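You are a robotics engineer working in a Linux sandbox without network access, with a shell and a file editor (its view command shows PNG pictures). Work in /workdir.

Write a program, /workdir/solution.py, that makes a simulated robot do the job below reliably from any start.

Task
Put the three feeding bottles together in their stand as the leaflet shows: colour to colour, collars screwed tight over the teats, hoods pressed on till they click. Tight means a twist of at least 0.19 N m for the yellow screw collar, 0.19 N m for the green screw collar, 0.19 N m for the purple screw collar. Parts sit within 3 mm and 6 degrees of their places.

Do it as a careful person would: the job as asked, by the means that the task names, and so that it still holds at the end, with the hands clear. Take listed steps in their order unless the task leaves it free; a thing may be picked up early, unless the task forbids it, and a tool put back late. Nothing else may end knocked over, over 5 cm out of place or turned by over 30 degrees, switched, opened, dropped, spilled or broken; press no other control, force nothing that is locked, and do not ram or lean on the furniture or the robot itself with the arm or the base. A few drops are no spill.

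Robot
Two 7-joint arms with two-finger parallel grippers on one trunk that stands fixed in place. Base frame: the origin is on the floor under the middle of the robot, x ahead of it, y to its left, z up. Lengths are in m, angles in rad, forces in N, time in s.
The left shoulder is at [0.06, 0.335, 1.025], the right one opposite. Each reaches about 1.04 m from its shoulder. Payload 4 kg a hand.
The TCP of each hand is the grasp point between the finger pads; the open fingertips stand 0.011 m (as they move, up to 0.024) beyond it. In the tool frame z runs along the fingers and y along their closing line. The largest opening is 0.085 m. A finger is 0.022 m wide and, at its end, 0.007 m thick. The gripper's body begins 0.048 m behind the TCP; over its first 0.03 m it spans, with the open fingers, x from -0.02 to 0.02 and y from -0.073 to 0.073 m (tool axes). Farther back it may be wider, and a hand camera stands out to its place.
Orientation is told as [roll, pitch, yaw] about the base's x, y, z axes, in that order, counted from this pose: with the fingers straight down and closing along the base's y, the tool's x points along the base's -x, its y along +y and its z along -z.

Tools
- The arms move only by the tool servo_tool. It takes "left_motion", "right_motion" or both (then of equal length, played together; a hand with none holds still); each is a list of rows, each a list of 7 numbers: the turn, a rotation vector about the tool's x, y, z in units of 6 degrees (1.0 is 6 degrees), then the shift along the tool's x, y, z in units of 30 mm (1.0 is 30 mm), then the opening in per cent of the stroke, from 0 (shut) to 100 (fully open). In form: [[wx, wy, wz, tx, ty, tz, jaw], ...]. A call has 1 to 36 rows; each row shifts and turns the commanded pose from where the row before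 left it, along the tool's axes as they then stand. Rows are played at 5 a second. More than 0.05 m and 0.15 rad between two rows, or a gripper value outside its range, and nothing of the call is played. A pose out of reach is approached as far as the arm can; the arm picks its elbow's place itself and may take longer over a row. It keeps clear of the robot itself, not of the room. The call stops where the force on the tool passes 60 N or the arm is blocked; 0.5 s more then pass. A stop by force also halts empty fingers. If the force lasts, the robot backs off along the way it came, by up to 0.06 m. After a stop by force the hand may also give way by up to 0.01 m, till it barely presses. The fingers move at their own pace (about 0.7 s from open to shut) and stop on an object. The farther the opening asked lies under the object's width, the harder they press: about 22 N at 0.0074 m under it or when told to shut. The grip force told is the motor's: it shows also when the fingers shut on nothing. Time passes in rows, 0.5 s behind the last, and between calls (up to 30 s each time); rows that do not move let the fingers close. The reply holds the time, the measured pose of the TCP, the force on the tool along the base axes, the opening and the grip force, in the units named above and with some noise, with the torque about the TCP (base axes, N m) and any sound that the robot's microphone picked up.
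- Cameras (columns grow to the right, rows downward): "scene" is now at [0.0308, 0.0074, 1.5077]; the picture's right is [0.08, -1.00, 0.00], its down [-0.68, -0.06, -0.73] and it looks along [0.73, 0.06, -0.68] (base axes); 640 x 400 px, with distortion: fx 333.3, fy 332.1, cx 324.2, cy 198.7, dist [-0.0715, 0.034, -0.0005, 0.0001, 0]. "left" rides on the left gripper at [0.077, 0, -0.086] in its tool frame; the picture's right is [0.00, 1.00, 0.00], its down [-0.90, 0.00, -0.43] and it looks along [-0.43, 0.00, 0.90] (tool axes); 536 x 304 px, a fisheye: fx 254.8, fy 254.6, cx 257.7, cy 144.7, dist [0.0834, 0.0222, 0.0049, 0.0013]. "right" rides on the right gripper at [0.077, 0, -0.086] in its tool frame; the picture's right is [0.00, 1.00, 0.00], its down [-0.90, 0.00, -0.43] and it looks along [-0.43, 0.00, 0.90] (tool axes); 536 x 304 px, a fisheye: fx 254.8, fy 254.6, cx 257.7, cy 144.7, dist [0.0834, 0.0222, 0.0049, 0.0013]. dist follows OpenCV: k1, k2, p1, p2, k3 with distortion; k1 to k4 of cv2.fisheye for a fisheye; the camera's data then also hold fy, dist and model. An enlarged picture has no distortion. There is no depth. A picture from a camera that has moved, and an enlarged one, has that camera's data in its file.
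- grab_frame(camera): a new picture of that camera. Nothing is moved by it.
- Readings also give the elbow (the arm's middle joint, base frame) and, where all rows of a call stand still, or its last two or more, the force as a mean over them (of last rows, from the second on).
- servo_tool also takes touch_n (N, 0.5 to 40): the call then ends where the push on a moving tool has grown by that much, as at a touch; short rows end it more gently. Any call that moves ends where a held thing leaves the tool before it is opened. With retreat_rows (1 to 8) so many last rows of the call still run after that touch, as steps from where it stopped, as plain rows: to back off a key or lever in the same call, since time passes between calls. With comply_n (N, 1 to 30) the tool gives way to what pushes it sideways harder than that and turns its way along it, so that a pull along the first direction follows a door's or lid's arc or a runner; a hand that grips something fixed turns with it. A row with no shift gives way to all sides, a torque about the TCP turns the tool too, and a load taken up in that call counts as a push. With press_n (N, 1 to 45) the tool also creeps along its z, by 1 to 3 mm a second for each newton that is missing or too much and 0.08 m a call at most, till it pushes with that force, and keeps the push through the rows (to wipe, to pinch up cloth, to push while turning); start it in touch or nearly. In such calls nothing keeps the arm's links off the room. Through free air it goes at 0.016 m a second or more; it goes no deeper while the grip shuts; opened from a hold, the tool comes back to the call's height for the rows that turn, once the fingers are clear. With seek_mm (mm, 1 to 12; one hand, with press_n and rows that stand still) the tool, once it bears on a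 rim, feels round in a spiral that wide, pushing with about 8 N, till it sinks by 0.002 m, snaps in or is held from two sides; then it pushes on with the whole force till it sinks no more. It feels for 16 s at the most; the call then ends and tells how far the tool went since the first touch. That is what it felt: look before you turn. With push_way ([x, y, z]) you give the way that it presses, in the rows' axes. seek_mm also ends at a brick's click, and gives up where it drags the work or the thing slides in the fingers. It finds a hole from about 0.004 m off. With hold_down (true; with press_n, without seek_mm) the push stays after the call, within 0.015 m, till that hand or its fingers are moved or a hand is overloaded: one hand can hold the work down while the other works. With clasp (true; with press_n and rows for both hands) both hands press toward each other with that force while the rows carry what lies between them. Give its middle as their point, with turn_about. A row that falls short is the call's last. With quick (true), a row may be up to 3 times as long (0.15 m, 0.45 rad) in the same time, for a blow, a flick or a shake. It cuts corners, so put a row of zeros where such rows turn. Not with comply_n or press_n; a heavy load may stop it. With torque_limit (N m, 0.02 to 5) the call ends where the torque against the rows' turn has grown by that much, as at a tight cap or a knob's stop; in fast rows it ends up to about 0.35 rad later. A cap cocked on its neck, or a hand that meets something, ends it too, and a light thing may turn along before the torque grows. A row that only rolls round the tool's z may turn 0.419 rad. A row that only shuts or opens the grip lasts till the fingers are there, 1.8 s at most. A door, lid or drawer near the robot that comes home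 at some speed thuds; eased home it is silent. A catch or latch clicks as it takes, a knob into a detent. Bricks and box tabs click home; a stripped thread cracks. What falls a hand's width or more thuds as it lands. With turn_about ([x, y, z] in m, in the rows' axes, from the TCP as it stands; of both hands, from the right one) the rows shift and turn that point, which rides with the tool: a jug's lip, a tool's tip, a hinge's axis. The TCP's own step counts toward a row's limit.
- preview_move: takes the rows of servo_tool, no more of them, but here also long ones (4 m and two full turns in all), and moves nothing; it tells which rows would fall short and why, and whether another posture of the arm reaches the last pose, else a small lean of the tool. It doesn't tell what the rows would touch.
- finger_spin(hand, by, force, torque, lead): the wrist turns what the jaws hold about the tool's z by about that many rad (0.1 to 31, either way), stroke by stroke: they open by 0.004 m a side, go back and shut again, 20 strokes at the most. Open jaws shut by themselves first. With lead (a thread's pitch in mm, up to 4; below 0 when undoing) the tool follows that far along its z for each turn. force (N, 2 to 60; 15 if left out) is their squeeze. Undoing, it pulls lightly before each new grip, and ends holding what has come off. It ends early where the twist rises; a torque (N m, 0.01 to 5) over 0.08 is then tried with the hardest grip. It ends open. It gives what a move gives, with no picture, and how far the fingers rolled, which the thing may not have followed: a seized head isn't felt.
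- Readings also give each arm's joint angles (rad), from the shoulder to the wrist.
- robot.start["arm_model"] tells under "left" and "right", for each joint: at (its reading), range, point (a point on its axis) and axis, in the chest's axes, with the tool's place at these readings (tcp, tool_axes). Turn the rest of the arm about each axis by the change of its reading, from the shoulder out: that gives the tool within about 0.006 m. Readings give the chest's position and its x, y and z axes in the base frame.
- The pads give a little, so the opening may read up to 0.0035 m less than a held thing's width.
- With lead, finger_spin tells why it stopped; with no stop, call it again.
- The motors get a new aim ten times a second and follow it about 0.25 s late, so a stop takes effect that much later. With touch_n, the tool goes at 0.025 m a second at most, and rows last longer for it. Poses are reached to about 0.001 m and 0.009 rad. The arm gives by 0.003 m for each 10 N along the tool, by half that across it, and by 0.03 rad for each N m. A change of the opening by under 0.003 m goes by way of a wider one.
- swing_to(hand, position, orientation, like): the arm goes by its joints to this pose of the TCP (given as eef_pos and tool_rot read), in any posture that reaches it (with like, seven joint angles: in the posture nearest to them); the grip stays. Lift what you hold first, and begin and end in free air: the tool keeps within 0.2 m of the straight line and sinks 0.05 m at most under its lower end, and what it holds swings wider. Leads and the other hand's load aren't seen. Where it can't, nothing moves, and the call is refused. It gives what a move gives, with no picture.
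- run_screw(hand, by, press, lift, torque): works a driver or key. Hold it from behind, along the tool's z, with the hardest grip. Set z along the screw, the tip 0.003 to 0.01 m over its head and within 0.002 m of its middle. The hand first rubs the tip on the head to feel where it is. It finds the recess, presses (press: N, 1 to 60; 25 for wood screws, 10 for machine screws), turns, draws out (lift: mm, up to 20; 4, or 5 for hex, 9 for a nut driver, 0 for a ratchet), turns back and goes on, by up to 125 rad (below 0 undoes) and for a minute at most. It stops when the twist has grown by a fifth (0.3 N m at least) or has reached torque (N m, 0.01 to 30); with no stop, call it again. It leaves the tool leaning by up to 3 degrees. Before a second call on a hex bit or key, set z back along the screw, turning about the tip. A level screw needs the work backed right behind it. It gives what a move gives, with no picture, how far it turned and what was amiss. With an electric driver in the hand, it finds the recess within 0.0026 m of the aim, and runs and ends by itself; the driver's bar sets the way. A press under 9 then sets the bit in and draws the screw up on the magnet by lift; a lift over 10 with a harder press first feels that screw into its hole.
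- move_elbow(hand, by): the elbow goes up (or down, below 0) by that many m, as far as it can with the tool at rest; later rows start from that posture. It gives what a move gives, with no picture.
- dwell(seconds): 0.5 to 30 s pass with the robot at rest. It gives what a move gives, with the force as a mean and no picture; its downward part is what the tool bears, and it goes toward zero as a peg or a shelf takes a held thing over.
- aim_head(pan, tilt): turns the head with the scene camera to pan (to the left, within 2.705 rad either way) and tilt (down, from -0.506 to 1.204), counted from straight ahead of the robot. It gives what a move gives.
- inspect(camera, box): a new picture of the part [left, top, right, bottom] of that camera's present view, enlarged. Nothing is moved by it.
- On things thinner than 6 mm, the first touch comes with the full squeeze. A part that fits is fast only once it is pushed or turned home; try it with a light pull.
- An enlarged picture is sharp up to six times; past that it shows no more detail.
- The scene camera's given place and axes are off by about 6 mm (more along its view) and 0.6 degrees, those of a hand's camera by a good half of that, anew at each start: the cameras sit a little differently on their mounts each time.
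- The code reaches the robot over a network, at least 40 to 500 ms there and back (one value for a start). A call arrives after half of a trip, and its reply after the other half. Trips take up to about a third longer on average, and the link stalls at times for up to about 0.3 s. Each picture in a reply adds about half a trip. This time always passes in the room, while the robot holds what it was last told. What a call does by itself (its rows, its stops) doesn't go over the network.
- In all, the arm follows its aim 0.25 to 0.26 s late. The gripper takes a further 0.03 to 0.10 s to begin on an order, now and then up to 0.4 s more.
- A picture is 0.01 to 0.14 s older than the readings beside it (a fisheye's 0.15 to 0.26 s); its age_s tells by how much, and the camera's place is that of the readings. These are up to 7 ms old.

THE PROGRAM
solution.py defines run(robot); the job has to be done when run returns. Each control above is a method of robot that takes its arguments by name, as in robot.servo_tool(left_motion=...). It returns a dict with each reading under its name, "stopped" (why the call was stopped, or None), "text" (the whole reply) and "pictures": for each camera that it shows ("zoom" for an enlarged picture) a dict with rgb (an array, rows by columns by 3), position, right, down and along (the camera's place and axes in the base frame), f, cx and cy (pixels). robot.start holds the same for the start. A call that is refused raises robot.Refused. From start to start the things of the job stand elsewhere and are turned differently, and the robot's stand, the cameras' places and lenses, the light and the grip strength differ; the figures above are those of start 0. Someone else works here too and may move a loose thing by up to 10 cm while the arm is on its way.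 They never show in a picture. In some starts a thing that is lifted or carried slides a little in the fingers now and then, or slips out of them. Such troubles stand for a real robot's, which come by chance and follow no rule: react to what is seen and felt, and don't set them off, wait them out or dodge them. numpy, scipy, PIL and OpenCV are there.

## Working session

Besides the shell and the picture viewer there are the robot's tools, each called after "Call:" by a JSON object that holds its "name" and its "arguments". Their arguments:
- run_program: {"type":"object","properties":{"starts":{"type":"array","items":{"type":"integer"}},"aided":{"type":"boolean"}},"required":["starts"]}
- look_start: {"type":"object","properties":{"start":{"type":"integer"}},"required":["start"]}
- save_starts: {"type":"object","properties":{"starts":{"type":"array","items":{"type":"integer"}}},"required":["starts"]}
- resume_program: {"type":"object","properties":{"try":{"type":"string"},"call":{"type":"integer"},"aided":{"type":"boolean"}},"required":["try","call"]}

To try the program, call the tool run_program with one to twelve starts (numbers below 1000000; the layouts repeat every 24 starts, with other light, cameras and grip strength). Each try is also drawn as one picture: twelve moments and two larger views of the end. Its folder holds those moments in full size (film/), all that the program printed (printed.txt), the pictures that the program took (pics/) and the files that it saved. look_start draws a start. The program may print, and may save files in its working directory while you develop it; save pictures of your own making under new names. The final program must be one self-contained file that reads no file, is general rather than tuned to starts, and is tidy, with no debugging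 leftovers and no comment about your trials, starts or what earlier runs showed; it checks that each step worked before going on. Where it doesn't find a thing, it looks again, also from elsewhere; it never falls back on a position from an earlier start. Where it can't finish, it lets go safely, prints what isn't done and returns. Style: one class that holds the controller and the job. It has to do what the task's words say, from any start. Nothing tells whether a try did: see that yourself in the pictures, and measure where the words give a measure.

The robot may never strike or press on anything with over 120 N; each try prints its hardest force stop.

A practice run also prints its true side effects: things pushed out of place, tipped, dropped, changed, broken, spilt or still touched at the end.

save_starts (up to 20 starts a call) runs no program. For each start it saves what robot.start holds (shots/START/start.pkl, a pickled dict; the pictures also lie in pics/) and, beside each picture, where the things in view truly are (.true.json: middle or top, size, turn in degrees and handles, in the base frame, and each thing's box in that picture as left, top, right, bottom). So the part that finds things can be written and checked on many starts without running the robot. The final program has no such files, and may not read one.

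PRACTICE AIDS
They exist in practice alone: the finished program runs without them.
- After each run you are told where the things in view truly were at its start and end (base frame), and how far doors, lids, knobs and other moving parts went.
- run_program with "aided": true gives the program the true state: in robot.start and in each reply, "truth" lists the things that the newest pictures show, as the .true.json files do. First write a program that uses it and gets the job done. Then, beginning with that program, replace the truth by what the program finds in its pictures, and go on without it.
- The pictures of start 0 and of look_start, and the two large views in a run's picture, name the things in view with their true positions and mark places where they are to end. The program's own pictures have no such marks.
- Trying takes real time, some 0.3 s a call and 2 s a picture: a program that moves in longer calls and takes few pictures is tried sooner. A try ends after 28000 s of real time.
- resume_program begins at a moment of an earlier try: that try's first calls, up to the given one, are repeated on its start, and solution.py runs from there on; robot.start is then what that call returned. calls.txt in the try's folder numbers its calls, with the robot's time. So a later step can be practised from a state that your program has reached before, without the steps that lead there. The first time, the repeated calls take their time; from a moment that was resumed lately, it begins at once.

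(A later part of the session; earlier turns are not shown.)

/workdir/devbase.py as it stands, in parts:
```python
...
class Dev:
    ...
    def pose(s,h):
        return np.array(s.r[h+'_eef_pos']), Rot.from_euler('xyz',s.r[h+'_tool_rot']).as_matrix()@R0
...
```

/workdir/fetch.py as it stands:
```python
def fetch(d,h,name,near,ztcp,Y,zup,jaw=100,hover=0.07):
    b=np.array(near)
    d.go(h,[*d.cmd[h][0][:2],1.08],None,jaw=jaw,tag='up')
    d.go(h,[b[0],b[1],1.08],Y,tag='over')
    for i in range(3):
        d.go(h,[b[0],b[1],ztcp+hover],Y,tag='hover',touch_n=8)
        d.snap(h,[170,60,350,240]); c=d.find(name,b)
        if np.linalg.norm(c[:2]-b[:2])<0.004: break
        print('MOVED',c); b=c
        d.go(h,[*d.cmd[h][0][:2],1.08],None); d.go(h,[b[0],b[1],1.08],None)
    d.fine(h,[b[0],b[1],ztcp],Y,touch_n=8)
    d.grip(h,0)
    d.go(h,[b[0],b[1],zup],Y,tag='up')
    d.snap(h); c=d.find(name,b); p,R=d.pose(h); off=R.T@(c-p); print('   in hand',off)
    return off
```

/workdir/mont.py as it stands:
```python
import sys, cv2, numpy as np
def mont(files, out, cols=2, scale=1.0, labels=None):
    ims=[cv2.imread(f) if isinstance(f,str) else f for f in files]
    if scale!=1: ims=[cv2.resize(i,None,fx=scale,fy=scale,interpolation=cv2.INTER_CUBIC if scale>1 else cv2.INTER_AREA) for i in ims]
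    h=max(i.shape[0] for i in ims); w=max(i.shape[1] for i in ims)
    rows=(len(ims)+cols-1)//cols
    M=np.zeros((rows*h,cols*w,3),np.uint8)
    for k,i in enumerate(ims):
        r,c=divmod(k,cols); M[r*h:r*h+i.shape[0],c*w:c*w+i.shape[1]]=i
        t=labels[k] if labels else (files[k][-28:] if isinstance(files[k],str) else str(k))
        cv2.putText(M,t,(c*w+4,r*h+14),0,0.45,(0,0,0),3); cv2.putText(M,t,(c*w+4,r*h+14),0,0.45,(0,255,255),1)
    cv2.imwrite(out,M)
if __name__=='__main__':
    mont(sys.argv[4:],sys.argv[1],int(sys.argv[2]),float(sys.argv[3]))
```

View /workdir/view/b.png

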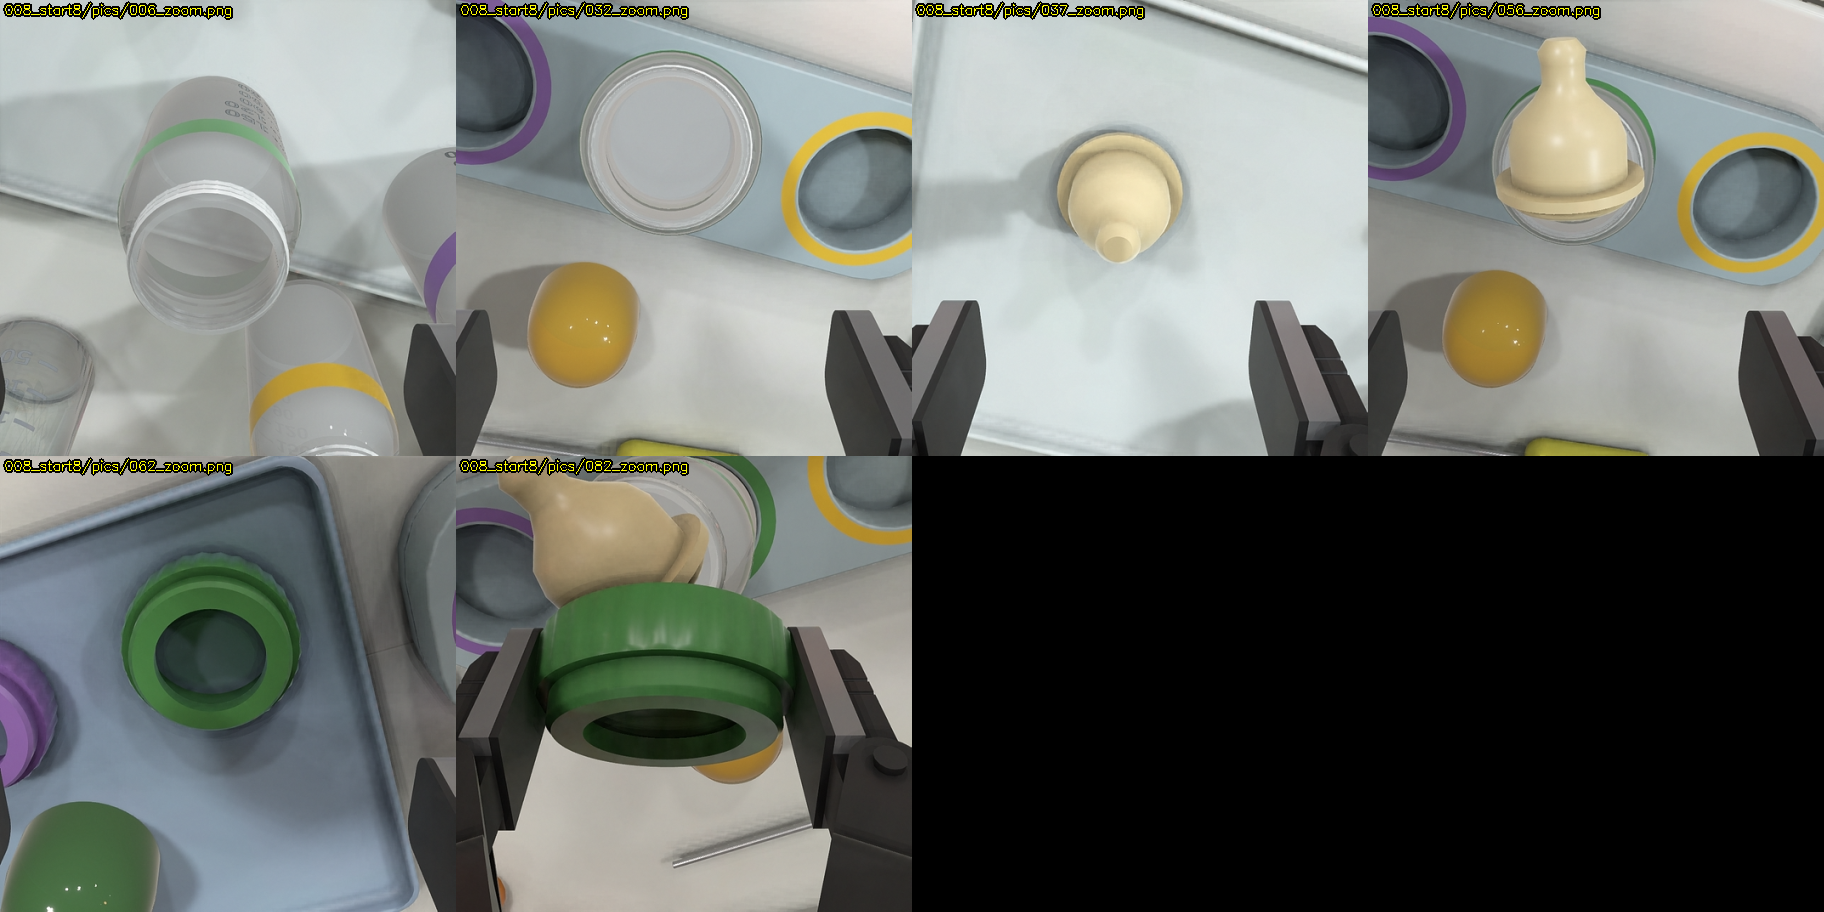

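```bash
cd /workdir; ls runs/014_start8/pics | tr '\n' ' '; grep POSE runs/014_start8/log.txt; python3 - <<'E'
import glob
from mont import mont
f=sorted(glob.glob('runs/014_start8/pics/*zoom*.png'))[-4:]
mont(f,'view/b.png',4,1.0)
import pickle
s=pickle.load(open('shots/8/start.pkl','rb'))
import pprint; pprint.pprint(s['arm_model'],width=200)
E
```

```text
228_right.json 228_right.png 232_right.json 232_right.png 237_right.json 237_right.png 241_right.json 241_right.png 247_right.json 247_right.png 259_zoom.json 259_zoom.png 261_zoom.json 261_zoom.png 264_zoom.json 264_zoom.png 266_zoom.json 266_zoom.png POSE [0.5143, 0.0122, 1.0895] [0.009, -0.014, 0.19] 0.0851
POSE [0.5143, 0.0122, 1.0895] [0.009, -0.014, 0.19] 0.0662
POSE [0.4508, -0.1497, 1.1518] [0.007, -0.002, -3.136] 0.0853
POSE [0.4508, -0.1497, 1.1518] [0.007, -0.002, -3.136] 0.066
{'left': {'at': [-0.03351, 0.15115, -0.429, 1.45735, 0.06266, 1.54654, 2.74907],
          'axis': [[0.0, 0.0, -1.0], [-0.0335, 0.9994, 0.0], [0.1504, 0.005, 0.9886], [0.3806, 0.9226, -0.0626], [0.9236, -0.3826, -0.0242], [0.3827, 0.9239, 0.0], [0.0, 0.0, -1.0]],
          'point': [[0.06, 0.33, -0.1284], [0.0598, 0.3354, 0.0], [0.0913, 0.3428, 0.208], [0.1205, 0.338, 0.4164], [0.3106, 0.2524, 0.4117], [0.4083, 0.2117, 0.4092], [0.4083, 0.2115, 0.2417]],
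          'range': [[-3.05433, 3.05433], [-2.19911, 2.19911], [-3.05433, 3.05433], [0.03491, 2.53073], [-3.05433, 3.05433], [-2.04204, 2.04204], [-3.05433, 3.05433]],
          'slides': [False, False, False, False, False, False, False],
          'tcp': [0.4083, 0.2115, 0.0997],
          'tool_axes': [[-1.0, 0.0002, 0.0], [0.0002, 1.0, 0.0], [0.0, 0.0, -1.0]]},
 'right': {'at': [0.074, 0.31974, -0.58381, 1.27636, 0.17401, 1.59453, 2.51135],
           'axis': [[0.0, 0.0, 1.0], [-0.074, 0.9973, 0.0], [-0.3134, -0.0232, -0.9493], [-0.5836, 0.7934, 0.1732], [-0.8078, -0.5889, -0.0245], [-0.5891, 0.8081, 0.0001], [-0.0005, -0.0005, 1.0]],
           'point': [[0.06, -0.33, -0.1284],
                     [0.0604, -0.3354, 0.0],
                     [0.1268, -0.3368, 0.1997],
                     [0.189, -0.3269, 0.4005],
                     [0.3537, -0.1991, 0.4068],
                     [0.4392, -0.1366, 0.4093],
                     [0.4391, -0.1363, 0.2419]],
           'range': [[-3.05433, 3.05433], [-2.19911, 2.19911], [-3.05433, 3.05433], [0.03491, 2.53073], [-3.05433, 3.05433], [-2.04204, 2.04204], [-3.05433, 3.05433]],
           'slides': [False, False, False, False, False, False, False],
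           'tcp': [0.4392, -0.1362, 0.0998],
           'tool_axes': [[-1.0, 0.0003, -0.0005], [0.0003, 1.0, 0.0005], [0.0005, 0.0005, -1.0]]}}
```

View /workdir/view/b.png

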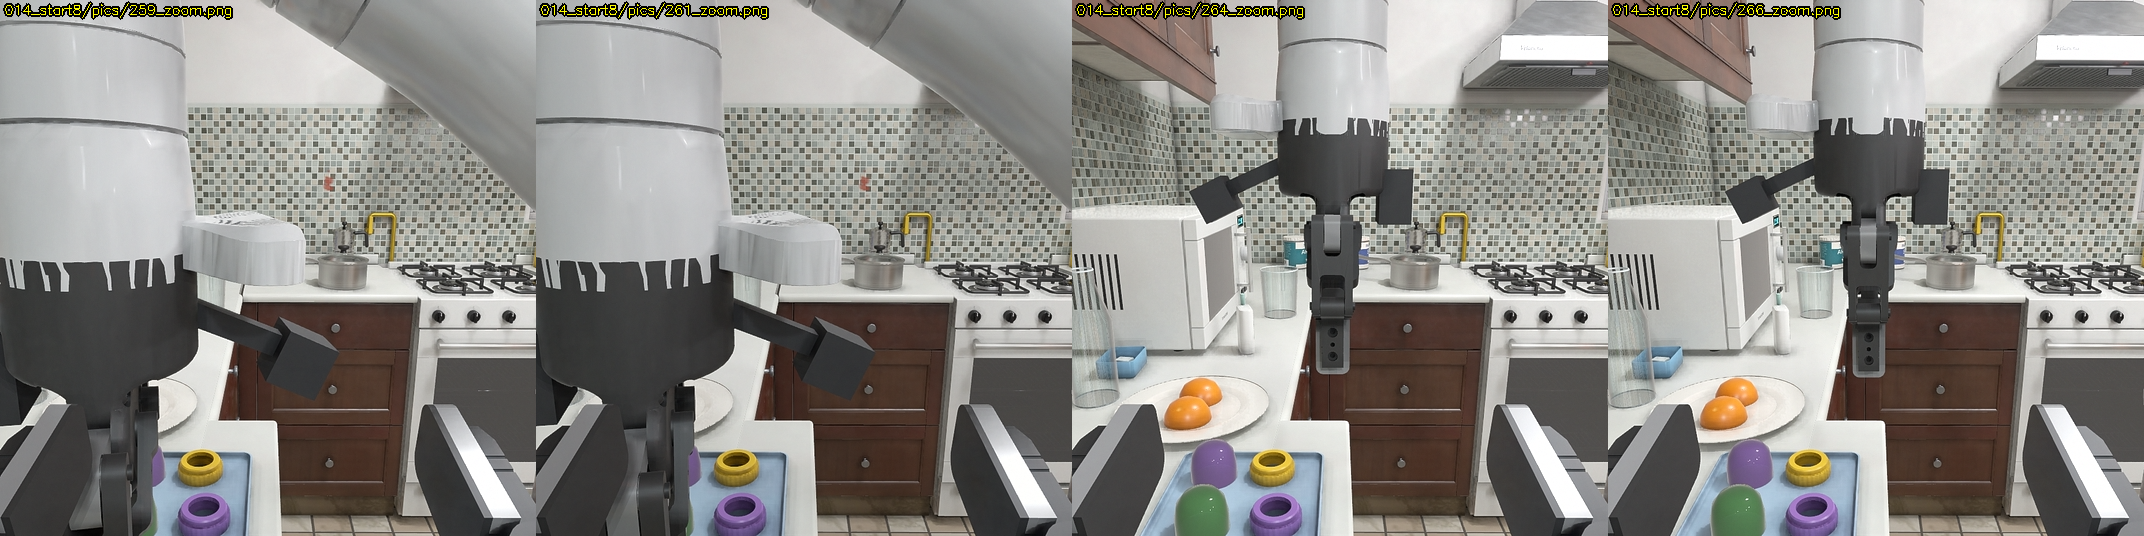

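```bash
mkdir -p /workdir/old /workdir/dev; cd /workdir; mv exp*.py fetch.py devbase.py old/; cat > dev/spy.py <<'E'

# ---------------------------------------------------------------- development only
import json as _json, time as _time, builtins as _builtins, traceback as _tb
np.set_printoptions(precision=4, suppress=True, linewidth=220)
_LOG = open('log.txt', 'w')
def log(*a): _builtins.print(*a, file=_LOG, flush=True)
def print(*a):
    _builtins.print(*a); log('PRINT', *a)
class Spy:
    """Logs every call; keeps the truth of each picture."""
    def __init__(s, robot):
        s.robot = robot; s.start = robot.start; s.Refused = robot.Refused; s.n = 0; s.truth = []; s.all = {}
        s.t0 = _time.time(); s.tf = open('truth.jsonl', 'w'); s.last = robot.start; s.keep(robot.start)
    def keep(s, r):
        tr = r.get('truth')
        if tr:
            if isinstance(tr, dict): tr = tr.get('things', tr)
            s.truth = tr
            s.tf.write(_json.dumps({'n': s.n, 'truth': tr, 'read': {k: v for k, v in s.last.items() if k.startswith(('left_', 'right_', 'clock'))}}, default=lambda o: np.asarray(o).tolist()) + '\n'); s.tf.flush()
        elif r.get('pictures'):
            s.tf.write(_json.dumps({'n': s.n, 'truth': [], 'read': {k: v for k, v in s.last.items() if k.startswith(('left_', 'right_', 'clock'))}}, default=lambda o: np.asarray(o).tolist()) + '\n'); s.tf.flush()
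    def __getattr__(s, name):
        f = getattr(s.robot, name)
        def call(**k):
            s.n += 1
            try: r = f(**k)
            except s.robot.Refused as e:
                log(f'#{s.n} {name} REFUSED {e}'); s.n -= 1; raise
            if 'left_eef_pos' in r: s.last = r
            s.keep(r)
            hands = [h for h in ('left', 'right') if h + '_motion' in k or k.get('hand') == h]
            opt = {a: (np.round(b, 3).tolist() if not isinstance(b, (str, bool)) else b) for a, b in k.items() if 'motion' not in a and a != 'hand'}
            std = ('clock', 'left_', 'right_', 'chest', 'head')
            extra = [l[:150] for l in r['text'].split('\n') if not l.startswith(std) and 'joints allow' not in l and l != r.get('stopped') and l.strip()]
            if name in ('grab_frame', 'inspect'): log(f'#{s.n} {name} {opt}'); return r
            if name == 'preview_move': log(f'#{s.n} preview {hands} {extra}'); return r
            for h in hands or ['left', 'right']:
                R = Rotation.from_euler('xyz', r[h + '_tool_rot']).as_matrix() @ np.diag([-1., 1, -1])
                hd = np.degrees(np.arctan2(R[0, 1], -R[1, 1])); ln = np.degrees(np.arctan2(R[2, 0], -R[2, 2]))
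                log(f"#{s.n} [{r['clock']:.1f}|{_time.time()-s.t0:.0f}] {name[:5]} {h[0]} n={len(k.get(h+'_motion', []))}", r[h + '_eef_pos'], f"h{hd:.1f} l{ln:.1f} r{np.degrees(R[2,1]):.1f}", 'F', r[h + '_contact_force'], 'T', r[h + '_torque'], 'o', r[h + '_opening'], 'g', r[h + '_gripper_force'], 'q', np.round(r[h + '_joint angles'], 2).tolist(), opt or '', (r['stopped'] or '')[:90], extra or '')
            return r
        return call
E
cat > dev/collect.py <<'E'
import numpy as np, cv2
from scipy.spatial.transform import Rotation
HANDS=('left','right'); SIDE={'left':1,'right':-1}
CAMERA=np.array([0.077,0,-0.086])
def axes(heading,lean):
    ch,sh,cl,sl=np.cos(heading),np.sin(heading),np.cos(lean),np.sin(lean)
    return np.array([[cl*ch,sh,sl*ch],[cl*sh,-ch,sl*sh],[sl,0,-cl]])
class Job:
    def __init__(s,robot):
        s.robot=robot; s.state=robot.start; s.jaw={h:100. for h in HANDS}
        s.aim={h:s.measured(h) for h in HANDS}
        s.pose={}
        for h in HANDS:
            p,R=s.aim[h]; hd=np.arctan2(R[0,1],-R[1,1])
            guess=s.bearing(h,p)-SIDE[h]*s.state[h+'_joint angles'][6]
            hd+=2*np.pi*np.round((guess-hd)/2/np.pi)
            s.pose[h]=np.array([*p,hd,np.arctan2(R[2,0],-R[2,2])])
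    def bearing(s,h,p): return np.arctan2(p[1]-SIDE[h]*0.335,p[0]-0.06)
    def measured(s,h):
        return np.array(s.state[h+'_eef_pos']),Rotation.from_euler('xyz',s.state[h+'_tool_rot']).as_matrix()@np.diag([-1.,1,-1])
    def count(s,a,b):
        d=b-a
        return max(1,int(np.ceil(max(np.linalg.norm(d[:3])/0.045,np.hypot(d[3],d[4])/0.14))))
    def move(s,goals,**opt):
        goals={h:np.array(g,float) for h,g in goals.items()}
        n=max(s.count(s.pose[h],g) for h,g in goals.items())
        rows={}
        for h,g in goals.items():
            p,R=s.aim[h]; out=[]
            for q in np.linspace(s.pose[h],g,n+1)[1:]:
                Q=axes(*q[3:]); out.append([*(Rotation.from_matrix(R.T@Q).as_rotvec()/np.radians(6)),*(R.T@(q[:3]-p)/0.03),s.jaw[h]]); p,R=q[:3],Q
            out.append([0]*6+[s.jaw[h]])
            rows[h+'_motion']=np.array(out).tolist(); s.aim[h]=(p,R); s.pose[h]=g
        for i in range(0,n+1,36):
            s.state=s.robot.servo_tool(**{k:v[i:i+36] for k,v in rows.items()},**opt)
        for h in goals:
            if s.state['stopped'] or 'out of reach' in s.state['text']:
                p,R=s.aim[h]=s.measured(h); hd=np.arctan2(R[0,1],-R[1,1]); hd+=2*np.pi*np.round((s.pose[h][3]-hd)/2/np.pi)
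                s.pose[h]=np.array([*p,hd,np.arctan2(R[2,0],-R[2,2])])
    def look_pose(s,T,hd,lean,d,tilt=0.234):
        R=axes(hd,lean); return np.array([*(T-R@(CAMERA+d*np.array([-np.sin(tilt),0,np.cos(tilt)]))),hd,lean])
E
cat > dev/c1.py <<'E'
def run(robot):
    robot=Spy(robot); j=Job(robot); r=np.radians
    log(j.pose)
    j.move({h:[*j.pose[h][:2],max(1.22,j.pose[h][2]),*j.pose[h][3:]] for h in HANDS})
    j.move({h:[0.40,SIDE[h]*0.33,1.22,*j.pose[h][3:]] for h in HANDS})
    j.move({h:[0.40,SIDE[h]*0.33,1.22,0,0] for h in HANDS})
    stand=None
    for L,R in (([0.40,0.60,1.22,0,r(38)],[0.52,-0.05,1.22,0,r(38)]),([0.52,0.42,1.22,0,r(38)],[0.40,-0.22,1.22,0,r(38)]),([0.40,0.18,1.22,0,r(38)],[0.50,-0.40,1.22,0,r(38)])):
        j.move({'left':L,'right':R})
        for h in HANDS:
            robot.grab_frame(camera=h)
            for t in robot.truth:
                if 'stand' in t['name']: stand=np.array(t['centre'])+[0,0,0.015]
    for h in HANDS:
        o='right' if h=='left' else 'left'
        j.move({o:[0.36,SIDE[o]*0.45,1.22,0,r(10)],h:[0.42,SIDE[h]*0.2,1.22,0,r(20)]})
        b=j.bearing(h,stand)
        for dh,lean,d in ((-55,30,0.28),(0,50,0.33),(0,25,0.27),(55,30,0.28)):
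            j.move({h:j.look_pose(stand,b+r(dh),r(lean),d)})
            robot.inspect(camera=h,box=[128,0,388,190])
    j.move({h:[0.36,SIDE[h]*0.45,1.22,0,r(10)] for h in HANDS})
E
cat dev/collect.py dev/spy.py dev/c1.py > solution.py
```

```text
(no output)
```

Call:
{"name": "run_program", "arguments": {"starts": [0,1,9,6], "aided": true}}

```text
start 0: the program ran to its end; ended at 49 s after 31 calls; force stops 0; side effects: none; picture: runs/015_start0/film.png
truly, at the start (base frame, m): bottle stand middle [0.61, 0.04, 0.915], turned -90.0 degrees; yellow feeding bottle middle [0.734, 0.355, 0.954], turned 73.0 degrees; wide teat middle [0.544, 0.412, 0.926], turned 15.0 degrees; green feeding bottle middle [0.64, 0.251, 0.958], turned -92.0 degrees; wide teat middle [0.543, 0.327, 0.926], turned 164.0 degrees; purple feeding bottle middle [0.624, 0.418, 0.958], turned -93.0 degrees; wide teat middle [0.522, 0.136, 0.922], turned -69.0 degrees; yellow screw collar middle [0.575, -0.336, 0.914], turned -89.0 degrees; yellow bottle hood middle [0.705, 0.151, 0.923], turned 87.0 degrees; green screw collar middle [0.715, 0.017, 0.91], turned -174.0 degrees; green bottle hood middle [0.663, -0.148, 0.927], turned -167.0 degrees; purple screw collar middle [0.581, -0.211, 0.914], turned 169.0 degrees; purple bottle hood middle [0.663, -0.335, 0.927], turned -89.0 degrees; collar tray middle [0.618, -0.249, 0.906], turned -89.0 degrees; bottle tray middle [0.599, 0.338, 0.906], turned -92.0 degrees; clear feeding bottle middle [0.795, 0.26, 0.975], turned -90.0 degrees
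truly, at the end (base frame, m): bottle stand middle [0.61, 0.04, 0.915], turned -90.0 degrees; yellow feeding bottle middle [0.734, 0.355, 0.954], turned 73.0 degrees; wide teat middle [0.544, 0.412, 0.926], turned 15.0 degrees; green feeding bottle middle [0.64, 0.251, 0.958], turned -92.0 degrees; wide teat middle [0.543, 0.327, 0.926], turned 164.0 degrees; purple feeding bottle middle [0.624, 0.418, 0.958], turned -93.0 degrees; wide teat middle [0.522, 0.136, 0.922], turned -69.0 degrees; yellow screw collar middle [0.575, -0.336, 0.914], turned -89.0 degrees; yellow bottle hood middle [0.705, 0.151, 0.923], turned 87.0 degrees; green screw collar middle [0.715, 0.017, 0.91], turned -174.0 degrees; green bottle hood middle [0.663, -0.148, 0.927], turned -167.0 degrees; purple screw collar middle [0.581, -0.211, 0.914], turned 169.0 degrees; purple bottle hood middle [0.663, -0.335, 0.927], turned -89.0 degrees; bottle tray middle [0.599, 0.338, 0.906], turned -92.0 degrees
truly, parts that move: formula water dispenser amount dial turns from 0 (shut) to 110 (open) degrees: 0 at the start, 0 to 0 on the way, 0 at the end; probe thermometer power button slides from 0 (shut) to 2 (open) mm: -0 at the start, -0 to -0 on the way, -0 at the end

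start 1: the program ran to its end; ended at 55 s after 31 calls; force stops 0; side effects: none; picture: runs/015_start1/film.png
truly, at the start (base frame, m): bottle stand middle [0.647, -0.034, 0.915], turned -145.0 degrees; yellow feeding bottle middle [0.702, 0.282, 0.958], turned -110.0 degrees; wide teat middle [0.612, 0.368, 0.926], turned -90.0 degrees; green feeding bottle middle [0.702, 0.196, 0.958], turned -90.0 degrees; wide teat middle [0.772, 0.208, 0.922], turned -169.0 degrees; purple feeding bottle middle [0.702, 0.368, 0.958], turned -70.0 degrees; wide teat middle [0.583, 0.489, 0.922], turned 63.0 degrees; yellow screw collar middle [0.63, -0.389, 0.914], turned -85.0 degrees; yellow bottle hood middle [0.704, -0.211, 0.927], turned -85.0 degrees; green screw collar middle [0.616, -0.218, 0.914], turned -85.0 degrees; green bottle hood middle [0.711, -0.297, 0.927], turned -85.0 degrees; purple screw collar middle [0.627, -0.293, 0.914], turned 23.0 degrees; purple bottle hood middle [0.718, -0.382, 0.927], turned -85.0 degrees; bottle tray middle [0.658, 0.282, 0.906], turned -90.0 degrees; collar tray middle [0.667, -0.3, 0.906], turned -85.0 degrees; clear feeding bottle middle [0.845, 0.21, 0.975], turned -90.0 degrees
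truly, at the end (base frame, m): bottle stand middle [0.647, -0.034, 0.915], turned -145.0 degrees; yellow feeding bottle middle [0.702, 0.282, 0.958], turned -110.0 degrees; wide teat middle [0.612, 0.368, 0.926], turned -90.0 degrees; green feeding bottle middle [0.702, 0.196, 0.958], turned -90.0 degrees; wide teat middle [0.772, 0.208, 0.922], turned -169.0 degrees; purple feeding bottle middle [0.702, 0.368, 0.958], turned -70.0 degrees; wide teat middle [0.583, 0.489, 0.922], turned 63.0 degrees; yellow screw collar middle [0.63, -0.389, 0.914], turned -85.0 degrees; yellow bottle hood middle [0.704, -0.211, 0.927], turned -85.0 degrees; green screw collar middle [0.616, -0.218, 0.914], turned -85.0 degrees; green bottle hood middle [0.711, -0.297, 0.927], turned -85.0 degrees; purple screw collar middle [0.627, -0.293, 0.914], turned 23.0 degrees; purple bottle hood middle [0.718, -0.382, 0.927], turned -85.0 degrees
truly, parts that move: formula water dispenser amount dial turns from 0 (shut) to 110 (open) degrees: 0 at the start, 0 to 0 on the way, 0 at the end; probe thermometer power button slides from 0 (shut) to 2 (open) mm: -0 at the start, -0 to -0 on the way, -0 at the end

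start 9: the program ran to its end; ended at 49 s after 31 calls; force stops 0; side effects: none; picture: runs/015_start9/film.png
truly, at the start (base frame, m): bottle stand middle [0.61, 0.14, 0.915], turned -90.0 degrees; yellow feeding bottle middle [0.7, 0.18, 0.954], turned -100.0 degrees; wide teat middle [0.594, 0.521, 0.926], turned -91.0 degrees; green feeding bottle middle [0.523, 0.259, 0.954], turned 84.0 degrees; wide teat middle [0.723, 0.273, 0.922], turned -74.0 degrees; purple feeding bottle middle [0.677, 0.51, 0.958], turned 140.0 degrees; wide teat middle [0.572, 0.369, 0.926], turned -113.0 degrees; yellow screw collar middle [0.571, -0.247, 0.914], turned -63.0 degrees; yellow bottle hood middle [0.622, -0.073, 0.927], turned -25.0 degrees; green screw collar middle [0.519, 0.048, 0.91], turned 116.0 degrees; green bottle hood middle [0.731, -0.215, 0.923], turned -13.0 degrees; purple screw collar middle [0.644, -0.161, 0.914], turned -75.0 degrees; purple bottle hood middle [0.652, -0.238, 0.927], turned -90.0 degrees; collar tray middle [0.608, -0.152, 0.906], turned -90.0 degrees
truly, at the end (base frame, m): bottle stand middle [0.61, 0.14, 0.915], turned -90.0 degrees; yellow feeding bottle middle [0.7, 0.18, 0.954], turned -100.0 degrees; wide teat middle [0.594, 0.521, 0.926], turned -91.0 degrees; green feeding bottle middle [0.523, 0.259, 0.954], turned 84.0 degrees; wide teat middle [0.723, 0.273, 0.922], turned -74.0 degrees; purple feeding bottle middle [0.677, 0.51, 0.958], turned 140.0 degrees; wide teat middle [0.572, 0.369, 0.926], turned -113.0 degrees; yellow screw collar middle [0.571, -0.247, 0.914], turned -63.0 degrees; yellow bottle hood middle [0.622, -0.073, 0.927], turned -25.0 degrees; green screw collar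 middle [0.519, 0.048, 0.91], turned 116.0 degrees; green bottle hood middle [0.731, -0.215, 0.923], turned -13.0 degrees; purple screw collar middle [0.644, -0.161, 0.914], turned -75.0 degrees; purple bottle hood middle [0.652, -0.238, 0.927], turned -90.0 degrees; bottle tray middle [0.638, 0.434, 0.906], turned -91.0 degrees
truly, parts that move: formula water dispenser amount dial turns from 0 (shut) to 110 (open) degrees: 0 at the start, 0 to 0 on the way, 0 at the end; probe thermometer power button slides from 0 (shut) to 2 (open) mm: -0 at the start, -0 to -0 on the way, -0 at the end

start 6: the program ran to its end; ended at 52 s after 31 calls; force stops 0; side effects: none; picture: runs/015_start6/film.png
truly, at the start (base frame, m): bottle stand middle [0.56, 0.196, 0.915], turned -89.0 degrees; yellow feeding bottle middle [0.601, 0.51, 0.958], turned -6.0 degrees; wide teat middle [0.465, 0.304, 0.922], turned -139.0 degrees; green feeding bottle middle [0.659, 0.15, 0.954], turned 31.0 degrees; wide teat middle [0.522, 0.522, 0.926], turned -173.0 degrees; purple feeding bottle middle [0.555, 0.383, 0.958], turned -169.0 degrees; wide teat middle [0.684, 0.506, 0.922], turned -142.0 degrees; yellow screw collar middle [0.517, -0.181, 0.914], turned -99.0 degrees; yellow bottle hood middle [0.452, 0.128, 0.923], turned -155.0 degrees; green screw collar middle [0.502, -0.005, 0.914], turned -91.0 degrees; green bottle hood middle [0.589, -0.092, 0.927], turned -91.0 degrees; purple screw collar middle [0.501, -0.091, 0.914], turned -91.0 degrees; purple bottle hood middle [0.589, -0.178, 0.927], turned -91.0 degrees; collar tray middle [0.545, -0.092, 0.906], turned -91.0 degrees; squeezed orange peel middle [0.735, -0.05, 0.913], turned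 -90.0 degrees; orange half middle [0.68, -0.338, 0.922], turned -90.0 degrees
truly, at the end (base frame, m): bottle stand middle [0.56, 0.196, 0.915], turned -89.0 degrees; yellow feeding bottle middle [0.601, 0.51, 0.958], turned -6.0 degrees; wide teat middle [0.465, 0.304, 0.922], turned -139.0 degrees; green feeding bottle middle [0.659, 0.15, 0.954], turned 31.0 degrees; wide teat middle [0.522, 0.522, 0.926], turned -173.0 degrees; purple feeding bottle middle [0.555, 0.383, 0.958], turned -169.0 degrees; wide teat middle [0.684, 0.506, 0.922], turned -142.0 degrees; yellow screw collar middle [0.517, -0.181, 0.914], turned -99.0 degrees; yellow bottle hood middle [0.452, 0.128, 0.923], turned -155.0 degrees; green screw collar middle [0.502, -0.005, 0.914], turned -91.0 degrees; green bottle hood middle [0.589, -0.092, 0.927], turned -91.0 degrees; purple screw collar middle [0.501, -0.091, 0.914], turned -91.0 degrees; purple bottle hood middle [0.589, -0.178, 0.927], turned -91.0 degrees; bottle tray middle [0.558, 0.482, 0.906], turned -90.0 degrees; orange half middle [0.68, -0.412, 0.922], turned -90.0 degrees; fruit plate middle [0.68, -0.375, 0.908], turned -90.0 degrees
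truly, parts that move: formula water dispenser amount dial turns from 0 (shut) to 110 (open) degrees: 0 at the start, 0 to 0 on the way, 0 at the end; probe thermometer power button slides from 0 (shut) to 2 (open) mm: -0 at the start, -0 to -0 on the way, -0 at the end
```

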